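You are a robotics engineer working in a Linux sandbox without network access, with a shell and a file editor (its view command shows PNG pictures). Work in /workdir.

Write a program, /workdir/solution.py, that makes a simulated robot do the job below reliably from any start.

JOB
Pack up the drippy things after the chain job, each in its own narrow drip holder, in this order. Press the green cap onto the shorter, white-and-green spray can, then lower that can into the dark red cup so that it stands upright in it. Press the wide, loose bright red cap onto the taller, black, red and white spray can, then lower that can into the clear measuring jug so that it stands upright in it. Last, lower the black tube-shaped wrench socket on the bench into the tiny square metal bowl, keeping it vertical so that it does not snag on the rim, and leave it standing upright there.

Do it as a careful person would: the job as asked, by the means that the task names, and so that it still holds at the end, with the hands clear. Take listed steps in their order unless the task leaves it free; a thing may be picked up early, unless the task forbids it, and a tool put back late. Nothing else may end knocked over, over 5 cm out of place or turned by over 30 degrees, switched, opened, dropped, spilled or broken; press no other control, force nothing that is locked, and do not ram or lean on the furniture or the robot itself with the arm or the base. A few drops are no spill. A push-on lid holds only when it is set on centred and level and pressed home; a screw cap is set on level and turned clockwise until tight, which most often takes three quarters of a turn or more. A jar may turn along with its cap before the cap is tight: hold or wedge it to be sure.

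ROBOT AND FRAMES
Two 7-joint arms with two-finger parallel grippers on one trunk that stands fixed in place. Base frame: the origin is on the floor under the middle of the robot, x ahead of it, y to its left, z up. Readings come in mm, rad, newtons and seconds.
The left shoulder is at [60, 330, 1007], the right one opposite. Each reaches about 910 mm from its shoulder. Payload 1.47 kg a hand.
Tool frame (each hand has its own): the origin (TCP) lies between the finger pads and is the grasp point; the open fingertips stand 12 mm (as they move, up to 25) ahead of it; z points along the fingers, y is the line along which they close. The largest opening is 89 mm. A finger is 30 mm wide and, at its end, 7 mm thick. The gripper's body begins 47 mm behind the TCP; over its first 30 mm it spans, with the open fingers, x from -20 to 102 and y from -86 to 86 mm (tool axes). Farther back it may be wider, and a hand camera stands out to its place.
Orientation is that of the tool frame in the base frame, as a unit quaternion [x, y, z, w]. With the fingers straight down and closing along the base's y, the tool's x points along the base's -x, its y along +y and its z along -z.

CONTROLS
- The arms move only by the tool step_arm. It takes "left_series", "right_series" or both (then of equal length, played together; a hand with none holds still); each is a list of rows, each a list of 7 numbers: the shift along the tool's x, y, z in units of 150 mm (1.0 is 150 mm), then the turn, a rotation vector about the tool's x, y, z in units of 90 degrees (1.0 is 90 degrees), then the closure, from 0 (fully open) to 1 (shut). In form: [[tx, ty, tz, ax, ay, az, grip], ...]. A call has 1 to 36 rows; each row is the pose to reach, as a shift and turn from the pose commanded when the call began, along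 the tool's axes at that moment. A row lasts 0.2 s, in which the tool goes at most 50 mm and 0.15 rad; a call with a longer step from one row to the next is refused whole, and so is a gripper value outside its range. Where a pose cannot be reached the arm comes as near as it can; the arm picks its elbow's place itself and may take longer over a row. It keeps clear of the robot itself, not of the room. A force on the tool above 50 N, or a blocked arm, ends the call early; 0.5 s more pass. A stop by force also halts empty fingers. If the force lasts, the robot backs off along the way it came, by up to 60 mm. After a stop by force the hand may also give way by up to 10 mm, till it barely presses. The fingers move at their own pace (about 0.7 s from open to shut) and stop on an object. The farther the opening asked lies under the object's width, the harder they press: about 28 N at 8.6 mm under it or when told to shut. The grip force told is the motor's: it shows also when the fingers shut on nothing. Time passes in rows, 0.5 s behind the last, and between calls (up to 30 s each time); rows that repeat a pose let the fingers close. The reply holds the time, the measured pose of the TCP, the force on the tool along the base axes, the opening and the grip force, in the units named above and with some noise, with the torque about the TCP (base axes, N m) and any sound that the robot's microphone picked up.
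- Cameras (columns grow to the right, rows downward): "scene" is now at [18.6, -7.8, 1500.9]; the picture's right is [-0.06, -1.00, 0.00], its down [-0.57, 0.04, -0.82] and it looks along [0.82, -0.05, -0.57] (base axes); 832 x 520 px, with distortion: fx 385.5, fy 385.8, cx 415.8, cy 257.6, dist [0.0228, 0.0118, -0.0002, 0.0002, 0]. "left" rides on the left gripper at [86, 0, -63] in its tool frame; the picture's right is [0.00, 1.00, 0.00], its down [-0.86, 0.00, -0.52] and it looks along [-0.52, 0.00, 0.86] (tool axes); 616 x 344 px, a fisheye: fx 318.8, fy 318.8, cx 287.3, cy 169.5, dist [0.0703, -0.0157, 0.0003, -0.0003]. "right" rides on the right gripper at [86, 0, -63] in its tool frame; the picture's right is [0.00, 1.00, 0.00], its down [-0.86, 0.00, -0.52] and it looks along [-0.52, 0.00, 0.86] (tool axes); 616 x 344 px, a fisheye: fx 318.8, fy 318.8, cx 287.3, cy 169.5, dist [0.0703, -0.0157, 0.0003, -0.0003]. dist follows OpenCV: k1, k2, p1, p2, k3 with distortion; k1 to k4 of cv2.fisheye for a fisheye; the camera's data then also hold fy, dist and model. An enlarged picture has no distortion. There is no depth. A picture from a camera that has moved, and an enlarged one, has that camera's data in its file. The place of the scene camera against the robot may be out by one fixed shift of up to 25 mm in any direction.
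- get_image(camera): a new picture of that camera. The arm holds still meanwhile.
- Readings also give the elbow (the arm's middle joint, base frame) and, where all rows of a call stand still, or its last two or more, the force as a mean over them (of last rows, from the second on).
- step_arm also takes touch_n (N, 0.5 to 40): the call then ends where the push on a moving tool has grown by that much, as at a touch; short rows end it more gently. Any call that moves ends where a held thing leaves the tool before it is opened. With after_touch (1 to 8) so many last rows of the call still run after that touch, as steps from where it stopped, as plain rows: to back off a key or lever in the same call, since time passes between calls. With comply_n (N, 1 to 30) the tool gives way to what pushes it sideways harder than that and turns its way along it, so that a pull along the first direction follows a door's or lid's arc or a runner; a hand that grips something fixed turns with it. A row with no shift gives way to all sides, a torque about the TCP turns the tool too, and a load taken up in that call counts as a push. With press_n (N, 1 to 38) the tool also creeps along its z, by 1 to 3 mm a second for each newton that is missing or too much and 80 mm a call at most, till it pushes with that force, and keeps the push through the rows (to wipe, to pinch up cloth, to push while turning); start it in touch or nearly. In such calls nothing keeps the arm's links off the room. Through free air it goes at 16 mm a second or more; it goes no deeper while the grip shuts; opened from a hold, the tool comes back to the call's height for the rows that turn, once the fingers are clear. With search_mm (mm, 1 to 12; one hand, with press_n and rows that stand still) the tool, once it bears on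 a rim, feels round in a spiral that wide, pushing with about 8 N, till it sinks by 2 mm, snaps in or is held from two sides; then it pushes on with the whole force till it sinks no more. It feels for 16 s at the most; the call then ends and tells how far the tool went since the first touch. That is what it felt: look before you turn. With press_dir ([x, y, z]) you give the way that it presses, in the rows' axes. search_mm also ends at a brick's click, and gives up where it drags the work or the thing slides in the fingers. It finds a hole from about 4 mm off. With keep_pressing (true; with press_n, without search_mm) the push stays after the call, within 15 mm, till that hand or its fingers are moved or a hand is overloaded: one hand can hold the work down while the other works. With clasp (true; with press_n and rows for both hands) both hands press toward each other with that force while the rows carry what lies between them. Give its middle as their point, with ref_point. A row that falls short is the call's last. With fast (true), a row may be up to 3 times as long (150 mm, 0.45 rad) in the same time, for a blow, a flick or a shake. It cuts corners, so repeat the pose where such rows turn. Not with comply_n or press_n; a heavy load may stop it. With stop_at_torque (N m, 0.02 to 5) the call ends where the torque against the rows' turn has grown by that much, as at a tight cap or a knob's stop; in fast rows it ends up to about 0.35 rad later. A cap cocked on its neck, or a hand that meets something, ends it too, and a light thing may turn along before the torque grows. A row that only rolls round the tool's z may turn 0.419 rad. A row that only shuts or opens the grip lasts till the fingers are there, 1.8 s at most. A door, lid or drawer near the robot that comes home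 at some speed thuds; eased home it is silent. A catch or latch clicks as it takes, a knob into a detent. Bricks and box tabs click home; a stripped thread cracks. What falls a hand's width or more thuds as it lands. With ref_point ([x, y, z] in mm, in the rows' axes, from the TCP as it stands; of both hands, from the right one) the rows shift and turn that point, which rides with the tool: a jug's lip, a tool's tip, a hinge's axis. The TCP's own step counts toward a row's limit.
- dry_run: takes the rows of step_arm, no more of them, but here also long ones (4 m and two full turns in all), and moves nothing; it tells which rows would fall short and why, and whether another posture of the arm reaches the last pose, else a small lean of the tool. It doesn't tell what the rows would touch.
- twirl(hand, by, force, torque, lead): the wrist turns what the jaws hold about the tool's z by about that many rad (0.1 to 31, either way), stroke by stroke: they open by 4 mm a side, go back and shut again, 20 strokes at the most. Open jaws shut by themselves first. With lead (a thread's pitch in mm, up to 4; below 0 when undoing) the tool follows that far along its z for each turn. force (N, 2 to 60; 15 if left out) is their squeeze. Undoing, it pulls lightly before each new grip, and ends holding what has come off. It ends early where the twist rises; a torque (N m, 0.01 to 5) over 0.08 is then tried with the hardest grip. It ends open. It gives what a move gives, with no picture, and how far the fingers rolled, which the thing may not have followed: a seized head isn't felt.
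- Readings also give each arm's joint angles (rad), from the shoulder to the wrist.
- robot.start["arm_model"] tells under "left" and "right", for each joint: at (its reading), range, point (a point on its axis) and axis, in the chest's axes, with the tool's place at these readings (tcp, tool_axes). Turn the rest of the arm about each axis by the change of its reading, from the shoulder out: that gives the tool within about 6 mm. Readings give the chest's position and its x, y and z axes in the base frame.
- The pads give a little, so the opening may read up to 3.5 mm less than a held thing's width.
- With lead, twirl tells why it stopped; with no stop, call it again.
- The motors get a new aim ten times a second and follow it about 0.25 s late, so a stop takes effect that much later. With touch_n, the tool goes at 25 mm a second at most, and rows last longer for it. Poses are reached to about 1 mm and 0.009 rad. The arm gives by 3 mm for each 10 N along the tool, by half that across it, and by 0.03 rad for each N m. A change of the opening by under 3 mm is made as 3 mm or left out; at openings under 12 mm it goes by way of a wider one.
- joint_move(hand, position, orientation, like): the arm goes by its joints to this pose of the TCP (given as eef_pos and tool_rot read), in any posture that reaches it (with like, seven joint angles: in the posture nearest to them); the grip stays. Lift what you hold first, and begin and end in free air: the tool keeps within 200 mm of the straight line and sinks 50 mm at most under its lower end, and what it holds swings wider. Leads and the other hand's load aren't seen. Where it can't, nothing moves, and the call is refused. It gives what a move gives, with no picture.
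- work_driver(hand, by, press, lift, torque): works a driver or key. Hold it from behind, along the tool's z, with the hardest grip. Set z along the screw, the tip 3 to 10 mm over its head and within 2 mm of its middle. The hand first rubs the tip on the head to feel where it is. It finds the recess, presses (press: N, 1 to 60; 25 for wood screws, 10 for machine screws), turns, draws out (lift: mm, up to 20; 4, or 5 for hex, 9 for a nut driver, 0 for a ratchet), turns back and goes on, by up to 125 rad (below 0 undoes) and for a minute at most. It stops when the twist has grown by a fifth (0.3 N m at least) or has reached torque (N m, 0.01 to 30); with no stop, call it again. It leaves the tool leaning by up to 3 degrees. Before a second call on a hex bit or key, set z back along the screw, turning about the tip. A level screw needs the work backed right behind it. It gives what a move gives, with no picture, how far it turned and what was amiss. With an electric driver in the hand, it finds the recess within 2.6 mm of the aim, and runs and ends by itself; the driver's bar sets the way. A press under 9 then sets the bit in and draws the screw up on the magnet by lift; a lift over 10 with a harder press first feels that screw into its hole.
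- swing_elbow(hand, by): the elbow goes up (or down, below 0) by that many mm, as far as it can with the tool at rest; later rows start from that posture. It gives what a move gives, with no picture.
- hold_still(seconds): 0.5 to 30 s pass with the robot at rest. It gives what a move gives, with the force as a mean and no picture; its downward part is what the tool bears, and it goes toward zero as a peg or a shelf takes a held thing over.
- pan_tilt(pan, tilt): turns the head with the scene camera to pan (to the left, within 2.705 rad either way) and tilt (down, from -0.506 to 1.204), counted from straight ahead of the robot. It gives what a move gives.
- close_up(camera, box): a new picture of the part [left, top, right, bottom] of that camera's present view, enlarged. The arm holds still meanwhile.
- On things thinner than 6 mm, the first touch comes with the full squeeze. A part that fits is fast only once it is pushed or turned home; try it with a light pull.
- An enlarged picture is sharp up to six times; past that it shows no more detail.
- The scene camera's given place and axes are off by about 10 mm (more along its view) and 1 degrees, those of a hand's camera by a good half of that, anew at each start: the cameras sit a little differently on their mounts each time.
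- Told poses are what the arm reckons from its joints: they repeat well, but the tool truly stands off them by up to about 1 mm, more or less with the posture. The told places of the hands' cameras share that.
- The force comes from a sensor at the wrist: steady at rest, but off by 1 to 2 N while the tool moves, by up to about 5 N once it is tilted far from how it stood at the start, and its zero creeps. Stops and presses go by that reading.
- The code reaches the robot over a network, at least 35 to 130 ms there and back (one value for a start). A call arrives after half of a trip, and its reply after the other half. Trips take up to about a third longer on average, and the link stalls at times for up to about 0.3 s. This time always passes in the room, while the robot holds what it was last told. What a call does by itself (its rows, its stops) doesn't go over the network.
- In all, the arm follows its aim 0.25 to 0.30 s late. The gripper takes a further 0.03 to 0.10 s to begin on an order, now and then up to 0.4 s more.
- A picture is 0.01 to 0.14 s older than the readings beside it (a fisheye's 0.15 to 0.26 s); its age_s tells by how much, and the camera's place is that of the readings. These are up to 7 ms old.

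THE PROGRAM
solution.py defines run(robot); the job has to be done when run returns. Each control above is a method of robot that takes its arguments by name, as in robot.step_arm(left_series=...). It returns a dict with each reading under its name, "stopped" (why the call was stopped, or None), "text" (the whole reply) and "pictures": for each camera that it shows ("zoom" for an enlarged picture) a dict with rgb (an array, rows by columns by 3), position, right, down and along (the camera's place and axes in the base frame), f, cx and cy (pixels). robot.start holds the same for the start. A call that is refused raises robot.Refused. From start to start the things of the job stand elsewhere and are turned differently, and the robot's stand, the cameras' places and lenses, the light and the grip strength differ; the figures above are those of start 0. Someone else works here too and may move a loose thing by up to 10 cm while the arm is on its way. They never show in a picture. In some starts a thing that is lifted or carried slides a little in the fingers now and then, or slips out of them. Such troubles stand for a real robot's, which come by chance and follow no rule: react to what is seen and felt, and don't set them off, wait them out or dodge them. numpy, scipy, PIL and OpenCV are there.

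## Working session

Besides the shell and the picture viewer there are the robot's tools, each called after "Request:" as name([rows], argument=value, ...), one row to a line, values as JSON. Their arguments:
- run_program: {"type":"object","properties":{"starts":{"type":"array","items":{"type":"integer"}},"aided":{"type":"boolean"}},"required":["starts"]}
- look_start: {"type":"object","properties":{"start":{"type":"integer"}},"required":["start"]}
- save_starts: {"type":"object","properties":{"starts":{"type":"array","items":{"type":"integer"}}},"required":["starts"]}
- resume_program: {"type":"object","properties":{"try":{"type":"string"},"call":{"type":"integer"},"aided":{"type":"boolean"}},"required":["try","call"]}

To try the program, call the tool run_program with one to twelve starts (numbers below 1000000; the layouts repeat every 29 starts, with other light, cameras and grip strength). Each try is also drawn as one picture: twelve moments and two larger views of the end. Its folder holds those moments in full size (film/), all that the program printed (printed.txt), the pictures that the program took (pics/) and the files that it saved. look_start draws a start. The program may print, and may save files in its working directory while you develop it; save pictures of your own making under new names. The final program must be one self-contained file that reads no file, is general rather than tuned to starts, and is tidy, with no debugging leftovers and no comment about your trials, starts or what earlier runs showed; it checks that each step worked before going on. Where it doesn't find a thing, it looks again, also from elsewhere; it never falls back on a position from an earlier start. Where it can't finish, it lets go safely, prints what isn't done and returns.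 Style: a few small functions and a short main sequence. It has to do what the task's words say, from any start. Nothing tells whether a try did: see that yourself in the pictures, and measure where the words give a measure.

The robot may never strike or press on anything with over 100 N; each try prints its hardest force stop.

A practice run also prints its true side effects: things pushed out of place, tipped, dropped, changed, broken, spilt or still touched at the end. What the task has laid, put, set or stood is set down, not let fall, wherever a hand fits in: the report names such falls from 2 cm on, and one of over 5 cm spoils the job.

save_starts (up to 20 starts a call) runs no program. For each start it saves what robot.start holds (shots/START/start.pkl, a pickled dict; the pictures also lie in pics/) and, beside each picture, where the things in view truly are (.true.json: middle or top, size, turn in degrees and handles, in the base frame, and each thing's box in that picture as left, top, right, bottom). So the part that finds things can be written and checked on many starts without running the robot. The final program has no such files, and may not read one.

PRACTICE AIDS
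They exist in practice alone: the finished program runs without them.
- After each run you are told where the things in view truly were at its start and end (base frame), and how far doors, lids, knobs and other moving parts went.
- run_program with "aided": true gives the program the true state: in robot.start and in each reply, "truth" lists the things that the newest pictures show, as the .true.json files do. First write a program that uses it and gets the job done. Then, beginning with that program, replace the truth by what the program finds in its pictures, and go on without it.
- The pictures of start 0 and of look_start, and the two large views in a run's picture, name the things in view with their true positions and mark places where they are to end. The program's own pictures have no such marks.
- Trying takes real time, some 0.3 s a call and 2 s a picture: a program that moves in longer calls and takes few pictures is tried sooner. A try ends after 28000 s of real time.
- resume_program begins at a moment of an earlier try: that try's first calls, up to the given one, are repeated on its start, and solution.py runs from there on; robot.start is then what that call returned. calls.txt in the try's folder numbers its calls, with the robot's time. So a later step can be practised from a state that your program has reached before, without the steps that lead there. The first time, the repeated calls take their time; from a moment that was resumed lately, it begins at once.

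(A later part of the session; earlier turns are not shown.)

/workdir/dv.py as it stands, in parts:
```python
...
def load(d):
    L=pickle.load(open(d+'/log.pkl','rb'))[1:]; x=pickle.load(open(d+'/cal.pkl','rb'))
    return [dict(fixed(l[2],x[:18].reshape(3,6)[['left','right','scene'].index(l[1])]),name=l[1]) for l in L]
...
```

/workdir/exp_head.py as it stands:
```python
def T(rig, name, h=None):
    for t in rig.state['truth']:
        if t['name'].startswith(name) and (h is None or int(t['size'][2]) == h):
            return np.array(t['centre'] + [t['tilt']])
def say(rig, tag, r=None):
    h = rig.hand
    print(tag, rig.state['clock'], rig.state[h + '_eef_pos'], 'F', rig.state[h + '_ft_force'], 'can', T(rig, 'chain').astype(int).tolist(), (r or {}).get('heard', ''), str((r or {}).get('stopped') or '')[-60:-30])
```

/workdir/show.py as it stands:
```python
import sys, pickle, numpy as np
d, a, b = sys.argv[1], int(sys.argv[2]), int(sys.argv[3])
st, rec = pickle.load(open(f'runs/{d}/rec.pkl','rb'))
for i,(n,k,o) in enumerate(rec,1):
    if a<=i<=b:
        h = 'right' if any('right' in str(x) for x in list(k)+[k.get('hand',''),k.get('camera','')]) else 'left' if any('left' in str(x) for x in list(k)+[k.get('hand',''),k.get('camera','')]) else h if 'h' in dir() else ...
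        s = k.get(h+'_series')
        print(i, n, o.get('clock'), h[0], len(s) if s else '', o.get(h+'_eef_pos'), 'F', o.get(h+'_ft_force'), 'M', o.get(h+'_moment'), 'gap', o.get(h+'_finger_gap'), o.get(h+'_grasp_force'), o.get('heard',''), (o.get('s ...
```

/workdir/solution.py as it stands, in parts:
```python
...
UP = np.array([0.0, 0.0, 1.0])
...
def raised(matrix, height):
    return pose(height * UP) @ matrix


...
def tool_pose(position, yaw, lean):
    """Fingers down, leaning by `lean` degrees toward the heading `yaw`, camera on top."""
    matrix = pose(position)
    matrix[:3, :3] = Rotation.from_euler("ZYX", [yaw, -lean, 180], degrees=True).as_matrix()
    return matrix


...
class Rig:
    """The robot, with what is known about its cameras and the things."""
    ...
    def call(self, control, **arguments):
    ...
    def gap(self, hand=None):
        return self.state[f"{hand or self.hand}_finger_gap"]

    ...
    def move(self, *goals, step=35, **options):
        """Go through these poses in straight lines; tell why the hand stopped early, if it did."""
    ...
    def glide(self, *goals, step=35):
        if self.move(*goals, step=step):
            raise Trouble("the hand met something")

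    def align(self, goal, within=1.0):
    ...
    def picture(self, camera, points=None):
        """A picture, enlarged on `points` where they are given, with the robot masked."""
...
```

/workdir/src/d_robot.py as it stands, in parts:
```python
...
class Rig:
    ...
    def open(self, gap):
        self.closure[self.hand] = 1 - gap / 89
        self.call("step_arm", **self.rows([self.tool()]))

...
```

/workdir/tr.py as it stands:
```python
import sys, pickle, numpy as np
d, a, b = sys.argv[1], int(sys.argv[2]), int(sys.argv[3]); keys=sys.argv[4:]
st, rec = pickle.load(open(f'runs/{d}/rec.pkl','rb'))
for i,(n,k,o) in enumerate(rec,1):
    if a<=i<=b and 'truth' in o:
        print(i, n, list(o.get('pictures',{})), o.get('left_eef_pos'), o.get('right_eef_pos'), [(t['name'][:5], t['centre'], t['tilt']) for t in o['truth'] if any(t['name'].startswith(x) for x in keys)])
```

```bash
cd /workdir && for r in "10 178 185" "16 139 146" "18 46 53"; do set -- $r; python3 show.py 015_start$1 $2 $3 | grep -v "None F" | cut -c1-170; done; python3 tr.py 015_start16 143 146 lid | cut -c1-260;  python3 tr.py 015_start18 50 53 lid | cut -c1-260; python3 - <<'E'
import pickle,glob,numpy as np
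# things that moved while no hand was near
for d in sorted(glob.glob('/workdir/runs/0[01][0-9]_*')):
    try: st,rec=pickle.load(open(d+'/rec.pkl','rb'))
    except: continue
    last={};H={}
    for i,(n,k,o) in enumerate(rec,1):
        for h in('left','right'):
            if h+'_eef_pos' in o: H[h]=np.array(o[h+'_eef_pos'])
        for t in o.get('truth',[]):
            key=t['name']+str(t['size'][2]); c=np.array(t['centre'])
            if key in last and np.linalg.norm(c-last[key])>8 and min(np.linalg.norm(c-p) for p in H.values())>130 and 'lid' not in key and 'disc' not in key and 'bolt' not in key: print(d[-11:],i,key,last[key],c)
            last[key]=c
E
```

```text
178 step_arm 235.6 r 3 [564.4, -456.5, 1037.6] F [0.8, -0.1, -4.3] M [-0.02, 0.1, -0.01] gap 64.9 28.1  
179 hold_still 236.7 r  [564.6, -456.4, 1037.5] F [1.0, -0.1, -4.7] M [-0.02, 0.08, -0.01] gap 64.9 27.9  
180 hold_still 237.7 r  [564.6, -456.4, 1037.6] F [1.3, 0.1, -4.7] M [-0.04, 0.13, -0.03] gap 64.9 28.0  
184 step_arm 240.8 r 17 [547.2, -335.6, 1087.7] F [0.7, -0.1, -0.1] M [-0.01, 0.1, 0.0] gap 0.0 23.0 thud e commanded pose is now the measured one
185 step_arm 244.2 r 14 [400.0, -560.3, 1200.0] F [1.1, -0.1, -0.4] M [0.0, 0.11, 0.01] gap 0.0 22.6  
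139 step_arm 184.1 r 3 [589.7, -369.5, 894.5] F [0.3, 0.5, -0.5] M [-0.1, 0.02, -0.06] gap 65.5 27.9  
140 hold_still 185.1 r  [589.6, -369.1, 894.7] F [0.4, 0.9, -0.5] M [-0.14, 0.02, -0.09] gap 65.5 27.6  
141 hold_still 186.2 r  [589.6, -369.1, 894.7] F [0.6, 1.0, -0.5] M [-0.14, 0.05, -0.09] gap 65.5 27.9  
145 step_arm 188.7 r 9 [595.1, -308.5, 1028.5] F [0.8, 1.9, -0.4] M [-0.24, 0.06, -0.14] gap 0.0 22.4 thud e commanded pose is now the measured one
146 step_arm 192.8 r 17 [399.9, -560.2, 1200.2] F [0.8, 0.7, -0.6] M [-0.1, 0.05, -0.06] gap 0.0 22.3  
46 step_arm 83.8 l 3 [598.8, 401.8, 895.2] F [0.1, 0.3, -0.4] M [-0.06, -0.01, -0.03] gap 64.7 28.0  
47 hold_still 84.9 l  [598.9, 401.8, 894.9] F [0.0, 0.3, -0.4] M [-0.07, -0.01, -0.03] gap 64.7 27.9  
48 hold_still 86.0 l  [598.9, 401.8, 894.9] F [0.1, 0.3, -0.3] M [-0.05, 0.0, -0.03] gap 64.7 28.0  
52 step_arm 88.7 l 14 [572.3, 388.5, 1018.8] F [-0.2, 0.1, -0.2] M [-0.04, -0.03, 0.0] gap 0.0 21.4 thud e commanded pose is now the measured one
53 step_arm 92.3 l 15 [399.2, 560.1, 1199.5] F [-0.1, 0.0, -0.3] M [0.0, -0.03, 0.0] gap 0.0 22.5  
143 close_up ['zoom'] None None [('lid', [590.0, -370.0, 891.0], 0)]
144 dry_run [] None None [('lid', [590.0, -370.0, 891.0], 0)]
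145 step_arm [] [400.4, 560.3, 1199.9] [595.1, -308.5, 1028.5] [('lid', [592.0, -350.0, 846.0], 0)]
146 step_arm [] [400.5, 560.2, 1199.9] [399.9, -560.2, 1200.2] []
50 close_up ['zoom'] None None [('lid', [600.0, 400.0, 888.0], 0)]
51 dry_run [] None None [('lid', [600.0, 400.0, 888.0], 0)]
52 step_arm [] [572.3, 388.5, 1018.8] [400.8, -558.4, 1201.0] [('lid', [619.0, 379.0, 843.0], 0)]
53 step_arm [] [399.2, 560.1, 1199.5] [400.8, -558.3, 1201.1] []Traceback (most recent call last):
  File "<stdin>", line 11, in <module>
KeyError: 'size'
```

```bash
cd /workdir && cat src/*.py exp_head.py > solution.py && cat >> solution.py <<'E'

def run(robot):
    rig = Rig(robot); rig.hand='right'
    rig.picture('scene'); r = rig.call('hold_still', seconds=0.5)
    t=[t for t in r['truth'] if t['name'][:3]=='spr'][0]; print(t)
    c = np.array(t['centre']); a=np.radians(t['yaw']-90); ax=np.array([np.cos(a),np.sin(a),0])
    if ax[1]<0: ax=-ax
    def say(tag): print(tag, rig.state['right_eef_pos'], rig.state['right_ft_force'], rig.state['right_moment'], rig.gap(), rig.state['right_grasp_force'], T(rig,'spray'))
    for d,lean in ((-64,20),(-45,0)):
        take = tool_pose(c + d*ax + 1*UP, np.degrees(np.arctan2(ax[1],ax[0])), lean)
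        rig.open(82)
        rig.glide(raised(take,250), raised(take,60)); rig.align(raised(take,60))
        print(rig.move(take, step=10, touch_n=4)); say('down')
        rig.open(0); say('grip')
        for h in (15,45,45,80):
            rig.move(raised(take,h), step=20); rig.call('hold_still', seconds=1.5); say(f'h{h}')
        rig.picture('right')
        rig.move(take, step=10); rig.open(82); say('put'); c=T(rig,'spray')[:3]; rig.glide(raised(take,100))
E
```

```text
(no output)
```

Request:
resume_program(try="015_start10", call=185, aided=true)

```text
start 10: the program ran to its end; ended at 298 s after 35 calls; force stops 0; side effects: none; picture: runs/016_start10/film.png
truly, at the start (base frame, mm): chain lube can middle [498.0, 413.0, 901.0], turned 1.0 degrees; dark red parts cup middle [607.0, 154.0, 843.0], turned -171.0 degrees; spray can middle [565.0, -456.0, 909.0], turned 147.0 degrees; measuring jug middle [623.0, -94.0, 892.0], turned -83.0 degrees; extra-large impact socket middle [520.0, -13.0, 840.0], turned -153.0 degrees; float bowl middle [516.0, 256.0, 832.0], turned -50.0 degrees
truly, at the end (base frame, mm): chain lube can middle [608.0, 155.0, 905.0], turned -27.0 degrees; dark red parts cup middle [607.0, 154.0, 843.0], turned -171.0 degrees; spray can middle [590.0, -278.0, 853.0], turned 161.0 degrees; measuring jug middle [633.0, -77.0, 892.0], turned -69.0 degrees; extra-large impact socket middle [520.0, -13.0, 840.0], turned -153.0 degrees; float bowl middle [516.0, 256.0, 832.0], turned -50.0 degrees; lid middle [617.0, -199.0, 853.0], turned -18.0 degrees; wash tray middle [868.0, -255.0, 847.0], turned 90.0 degrees; right workbench drawer middle [771.0, -277.0, 678.0], slid to 0.0 (shut 0.0, open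 545.0); sprocket cover middle [861.0, -543.0, 834.0], turned 88.0 degrees; green nylon brush middle [848.0, -84.0, 830.0], turned 1.0 degrees; yellow wire brush middle [843.0, -39.0, 830.0], turned -8.0 degrees
truly, parts that move: right workbench drawer slides from 0 (shut) to 545 (open) mm: 0 at the start, 0 to 0 on the way, 0 at the end; left workbench drawer slides from 0 (shut) to 545 (open) mm: 0 at the start, 0 to 0 on the way, 0 at the end
{'name': 'spray can', 'centre': [587.0, -279.0, 853.0], 'size': [66.0, 66.0, 179.0], 'yaw': 162.0, 'tilt': 90, 'foot_top_z': [815.0, 891.0]}
None
down [566.6, -339.7, 854.1] [0.2, -0.4, 0.0] [0.04, 0.03, 0.02] 82.1 0.0 [ 587. -279.  853.   90.]
grip [566.6, -339.8, 854.4] [-0.2, -0.3, 0.2] [0.15, -0.02, 0.01] 64.9 28.3 [ 586. -278.  853.   90.]
h15 [567.2, -339.7, 868.6] [0.3, -0.3, -3.9] [-0.19, 0.11, 0.03] 64.9 28.4 [ 587. -278.  867.   89.]
h45 [567.2, -340.5, 899.5] [0.3, -0.6, -3.7] [-0.15, 0.11, 0.03] 64.9 28.0 [ 587. -279.  898.   90.]
h45 [567.1, -339.6, 898.7] [0.2, -0.9, -4.1] [-0.09, 0.08, 0.03] 64.9 27.7 [ 587. -278.  898.   89.]
h80 [567.5, -340.0, 933.9] [0.2, -0.5, -4.0] [-0.16, 0.1, 0.02] 64.9 27.9 [ 587. -278.  932.   90.]
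put [567.2, -339.2, 854.2] [0.3, -0.4, -0.2] [0.06, 0.03, 0.03] 81.7 0.0 [ 587. -278.  853.   90.]
None
down [573.5, -321.0, 854.5] [0.0, 0.2, -0.1] [-0.03, -0.01, 0.0] 81.7 0.1 [ 587. -278.  853.   90.]
grip [573.1, -320.9, 854.0] [-0.6, 0.0, 0.3] [-0.1, 0.07, -0.04] 65.1 27.7 [ 587. -277.  853.   90.]
h15 [573.7, -320.6, 871.6] [-0.1, 0.3, 2.3] [0.0, 0.06, 0.04] 65.1 27.2 [ 588. -277.  853.   90.]
h45 [572.6, -320.5, 896.4] [-0.1, -0.1, -4.2] [-0.13, 0.03, 0.0] 65.1 27.9 [ 586. -278.  877.   90.]
h45 [573.5, -321.1, 899.2] [0.2, -0.1, -4.2] [-0.12, 0.08, 0.0] 65.1 28.1 [ 587. -278.  881.   90.]
h80 [573.4, -320.7, 933.6] [0.1, -0.1, -4.2] [-0.13, 0.05, 0.0] 65.1 28.0 [ 587. -277.  915.   90.]
put [576.0, -321.0, 870.1] [0.0, -0.3, -0.2] [0.04, -0.01, 0.0] 82.1 0.0 [ 590. -278.  853.   90.]
```

```bash
cd /workdir && git -C /workdir status 2>/dev/null | head -3; grep -n "socket\"\|bowl\"" src/b_things.py; sed -n 1,32p src/e_find.py; python3 - <<'E'
import pickle,glob,numpy as np
# things that moved while no hand was near
for d in sorted(glob.glob('/workdir/runs/0[01][0-9]_*')):
    try: st,rec=pickle.load(open(d+'/rec.pkl','rb'))
    except: continue
    last={};H={}
    for i,(n,k,o) in enumerate(rec,1):
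        for h in('left','right'):
            if h+'_eef_pos' in o: H[h]=np.array(o[h+'_eef_pos'])
        for t in o.get('truth',[]):
            if 'size' not in t or 'centre' not in t: continue
            key=t['name']+str(t['size'][2]); c=np.array(t['centre'])
            if key in last and np.linalg.norm(c-last[key])>8 and min(np.linalg.norm(c-p) for p in H.values())>130 and 'lid' not in key and 'disc' not in key and 'bolt' not in key: print(d[-11:],i,key,last[key],c)
            last[key]=c
E
```

```text
52:        Thing("socket", [(0, 13.8, 1), (39.8, 14, 1), (39.8, 8.9, 1)], "black", (24, 14), grip=23, turns=(0, 20, 40)),
53:        Thing("bowl", [(1, 19, 1), (23.3, 19.7, 1), (23.5, 17.5, 1)], "dull", (15, 23), turns=(0, 30, 60)),
74:    if thing.name == "bowl":
76:    if thing.name == "socket":
87:    parts += {"jug": [(72, 0, 0, 15), (90, 0, 0, 15), (-55, 0, 0, 20)], "bowl": [(0, 0, 0, 26)]}.get(thing.name, [])
# ---------------------------------------------------------------- finding the things

ON_BENCH = [(20, 0, 0, 0, 0, 0), (0, 20, 0, 0, 0, 0), (0, 0, 0, 0, 0, 0.5)]
LIKELY, SURE = 0.09, 0.17          # how well an outline has to fit
LOOKOUTS = [(540, 400, 1200, 30, 31), (620, 290, 1100, 0, 10), (600, 120, 1200, -10, 40), (560, 130, 1100, -70, 31)]
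LOOKOUT_SHIFTS = [(0, 0, 0), (60, 70, 30), (-50, -40, 50)]


def views_of(rig, thing, views):
    """The views with what stands before or around the thing masked."""
    def depth(other, view):
        return np.inf if other.missing else np.linalg.norm(other.top - view.eye)

    def rim_round(inner):
        return max([0] + [other.top[2] for other in solid if not (other.grip or inner.missing)
                          and other is not inner and apart(other.foot, inner.foot) < other.radius])

    solid = [other for other in rig.things.values() if other.colour != "clear" and not other.missing]
    bodies = {other: mesh(other)[0][mesh(other)[0][..., 2] > rim_round(other)] for other in solid}
    views = [view.covered(bodies[other] for other in solid if depth(other, view) < depth(thing, view))
             for view in views]
    for view in views:
        view.hidden_below = rim_round(thing)
    return views


def updated(old, new):
    """Two measures that nearly agree are averaged."""
    return blend(old, new, 0.5) if old is not None and distance(old, new)[0] < 4 else new


def search(thing, places, views):
/009_start5 90 dark red parts cup45.0 [688.  43. 843.] [764.   6. 843.]
/009_start5 99 dark red parts cup45.0 [764.   6. 843.] [838. -32. 843.]
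/011_start7 187 spray can179.0 [ 621. -209.  954.] [579. -48. 853.]
/011_start7 187 float bowl24.0 [563.  81. 832.] [558.  92. 832.]
/011_start8 103 chain lube can162.0 [676. 210. 901.] [740. 205. 903.]
/011_start8 104 chain lube can162.0 [740. 205. 903.] [770. 205. 853.]
015_start10 184 spray can179.0 [ 565. -456.  954.] [ 587. -279.  853.]
015_start10 184 measuring jug145.0 [623. -94. 892.] [633. -77. 892.]
015_start15 112 clutch spring30.0 [1103.  -13.  835.] [1103.   55.  835.]
015_start15 113 clutch spring30.0 [1103.   55.  835.] [1103.  -13.  835.]
015_start15 113 clutch spring30.0 [1103.  -13.  835.] [1103.   55.  835.]
015_start15 114 clutch spring30.0 [1103.   55.  835.] [1103.  -13.  835.]
015_start15 114 clutch spring30.0 [1103.  -13.  835.] [1103.   55.  835.]
015_start15 115 clutch spring30.0 [1103.   55.  835.] [1103.  -13.  835.]
015_start15 115 clutch spring30.0 [1103.  -13.  835.] [1103.   55.  835.]
015_start15 116 clutch spring30.0 [1103.   55.  835.] [1103.  -13.  835.]
015_start15 116 clutch spring30.0 [1103.  -13.  835.] [1103.   55.  835.]
015_start15 117 clutch spring30.0 [1103.   55.  835.] [1103.  -13.  835.]
015_start15 117 clutch spring30.0 [1103.  -13.  835.] [1103.   55.  835.]
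015_start15 118 clutch spring30.0 [1103.   55.  835.] [1103.  -13.  835.]
015_start15 118 clutch spring30.0 [1103.  -13.  835.] [1103.   55.  835.]
015_start15 119 clutch spring30.0 [1103.   55.  835.] [1103.  -13.  835.]
015_start15 119 clutch spring30.0 [1103.  -13.  835.] [1103.   55.  835.]
```

```bash
cd /workdir && python3 show.py 015_start13 229 252 | grep -v "None F" | cut -c1-150; grep -n "socket\|bowl" runs/015_start16/log.txt | cut -c1-170 | tail -22; python3 show.py 015_start16 305 330 | grep -v "None F" | cut -c1-150
```

```text
229 step_arm 294.1 l 4 [517.3, 155.7, 920.9] F [0.3, 0.1, -0.8] M [-0.03, 0.07, -0.02] gap 28.1 28.4  
230 hold_still 295.1 l  [517.3, 155.6, 921.0] F [0.4, 0.4, -0.8] M [-0.04, 0.09, -0.04] gap 28.1 28.4  
233 step_arm 296.4 l 1 [518.3, 155.2, 908.4] F [0.3, -0.3, -0.9] M [-0.01, 0.06, -0.01] gap 28.1 27.8  
234 step_arm 297.8 l 3 [517.4, 155.6, 896.0] F [0.0, 0.2, -0.4] M [-0.04, 0.04, -0.02] gap 28.1 27.8  row's line, as far along as the tool got
235 step_arm 298.6 l 1 [518.1, 156.1, 908.7] F [0.2, 0.2, -0.9] M [-0.04, 0.04, -0.02] gap 28.1 28.3  
240 step_arm 300.4 l 3 [518.5, 155.1, 922.1] F [0.3, 0.5, -0.7] M [-0.05, 0.07, -0.05] gap 28.1 28.1  
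241 hold_still 301.4 l  [518.5, 155.2, 922.0] F [0.2, 0.3, -0.8] M [-0.04, 0.05, -0.02] gap 28.1 27.8  
244 step_arm 303.1 l 4 [518.2, 155.7, 922.4] F [0.3, 0.3, -0.8] M [-0.05, 0.06, -0.04] gap 28.1 27.6  
245 hold_still 304.1 l  [518.1, 155.6, 922.4] F [0.1, 0.5, -0.6] M [-0.06, 0.07, -0.04] gap 28.1 27.4  
248 step_arm 305.3 l 1 [517.2, 155.4, 909.0] F [0.2, 0.4, -0.5] M [-0.04, 0.08, -0.03] gap 28.1 28.3  
249 step_arm 306.8 l 3 [517.4, 155.9, 895.8] F [-0.3, 0.3, 0.9] M [-0.04, 0.05, -0.03] gap 28.1 27.5  row's line, as far along as the tool got
250 step_arm 307.6 l 1 [517.5, 156.9, 908.9] F [0.0, 0.1, -0.8] M [-0.02, 0.05, -0.02] gap 28.1 28.1  
106:[233] find socket  [656.1, 148.0, 820.0] [0.28] err [-0.9, 1.0, 0.0] truetilt 0
107:[237] find socket  [656.1, 147.9, 820.0] [0.28] err [-0.9, 0.9, 0.0] truetilt 0
108:[245] hold socket [0.34, 0.34, 0.31, 0.27] grip [-0.0, 4.8, 52.8] tilt 0.1 err [0.1, 1.4, -0.7] truetilt 0
109:[250] hold socket [0.21, 0.24, 0.23, 0.22] grip [-0.0, 4.6, 53.1] tilt 0.3 err [-1.1, 0.5, -1.6] truetilt 0
110:[250] find bowl  [525.1, -162.7, 820.0] [0.2] err [-0.9, 1.3, 0.0] truetilt 0
111:[254] hold socket [0.07, 0.15, 0.08, 0.07] grip [0.1, 4.5, 51.1] tilt 4.3 err [0.6, -0.3, 1.7] truetilt 0
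112:[254] find bowl  [524.9, -163.1, 820.0] [0.09, 0.1, 0.08, 0.08] err [-1.1, 0.9, 0.0] truetilt 0
114:[257] TROUBLE the socket has not come down on its seat
118:[260] find bowl  [524.9, -163.0, 820.0] [0.18] err [-1.1, 1.0, 0.0] truetilt 0
128:[295] find socket  [651.6, 149.7, 820.0] [0.26] err [-0.4, 0.7, 0.0] truetilt 0
129:[295] find bowl  [525.3, -162.8, 820.0] [0.19] err [-0.7, 1.2, 0.0] truetilt 0
133:[298] plan socket left lean 30.0 yaw -27.0
134:[303] find socket  [651.3, 149.6, 820.0] [0.32] err [-0.7, 0.6, 0.0] truetilt 0
135:[307] find socket  [651.2, 149.5, 820.0] [0.3] err [-0.8, 0.5, 0.0] truetilt 0
136:[314] hold socket [0.36, 0.36, 0.34, 0.28] grip [-2.6, 1.4, 52.5] tilt 0.2 err [-1.3, 0.4, 0.0] truetilt 0
137:[319] hold socket [0.35, 0.35, 0.34, 0.32] grip [-2.6, 1.5, 52.5] tilt 0.2 err [-1.3, 0.5, 0.6] truetilt 1
138:[319] find bowl  [524.9, -162.8, 820.0] [0.15] err [-1.1, 1.2, 0.0] truetilt 0
139:[323] hold socket [0.26, 0.26, 0.12, 0.12] grip [-2.6, 1.5, 52.7] tilt 0.3 err [-0.9, 1.1, 0.0] truetilt 1
140:[323] find bowl  [524.7, -162.7, 820.0] [0.15] err [-1.3, 1.3, 0.0] truetilt 0
142:[331] find socket  [529.7, -164.3, 823.0] [0.09, 0.05, 0.04] err [4.7, -0.3, -1.0] truetilt 0
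146:[335] find socket  [531.6, -164.8, 823.0] [0.09, 0.08, 0.06] err [6.6, -0.8, -1.0] truetilt 0
147:[335] find bowl  [525.0, -162.7, 820.0] [0.2] err [-1.0, 1.3, 0.0] truetilt 0
305 hold_still 387.1 l  [648.1, 150.5, 997.3] F [0.0, -0.1, 0.2] M [0.02, 0.01, 0.0] gap 43.9 0.0  
308 step_arm 392.8 l 13 [648.6, 151.2, 872.4] F [0.2, 0.1, 0.6] M [0.0, 0.06, -0.01] gap 43.9 0.0  
309 step_arm 394.5 l 1 [648.7, 151.4, 872.6] F [0.5, 0.1, 0.7] M [0.02, 0.07, -0.02] gap 27.7 28.2  
310 step_arm 395.9 l 3 [649.2, 150.6, 917.7] F [0.2, -0.2, -0.5] M [0.03, 0.05, 0.0] gap 27.7 27.6  
311 hold_still 396.9 l  [649.2, 150.7, 917.4] F [0.2, -0.2, -0.5] M [0.03, 0.04, 0.0] gap 27.7 28.2  
312 hold_still 397.9 l  [649.2, 150.7, 917.5] F [0.3, -0.2, -0.5] M [0.03, 0.05, 0.0] gap 27.7 28.7  
316 step_arm 403.2 l 21 [473.9, -100.3, 918.1] F [0.0, 0.2, 0.0] M [0.02, 0.04, -0.01] gap 27.4 27.8  
317 hold_still 404.2 l  [473.7, -100.2, 918.1] F [0.1, 0.2, -0.1] M [0.01, 0.05, -0.02] gap 27.4 28.4  
320 step_arm 406.3 l 6 [522.2, -160.5, 916.2] F [0.2, 0.5, -0.3] M [-0.03, 0.05, -0.03] gap 27.4 28.2  
321 hold_still 407.4 l  [522.2, -160.5, 916.7] F [0.4, 0.3, -0.3] M [0.0, 0.08, -0.03] gap 27.4 27.8  
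324 step_arm 408.5 l 1 [523.4, -160.6, 904.8] F [0.2, 0.1, -0.3] M [0.01, 0.06, -0.01] gap 27.4 27.8  
325 step_arm 409.9 l 3 [523.2, -160.2, 882.7] F [0.4, 0.1, -0.4] M [0.01, 0.08, -0.02] gap 27.4 28.2  
326 step_arm 411.5 l 8 [522.6, -160.6, 877.0] F [0.4, 0.3, 0.8] M [0.05, 0.06, -0.01] gap 27.4 28.0  row's line, as far along as the tool got
327 step_arm 412.5 l 1 [522.1, -160.8, 876.8] F [0.3, 0.0, 0.4] M [0.02, 0.05, -0.01] gap 43.6 0.1  
328 step_arm 414.3 l 6 [499.5, -132.8, 957.3] F [0.3, 0.2, 0.2] M [-0.01, 0.04, -0.03] gap 43.6 0.1  
329 hold_still 415.3 l  [499.5, -132.8, 957.0] F [0.3, 0.1, 0.3] M [0.0, 0.04, -0.02] gap 43.6 0.0  
```

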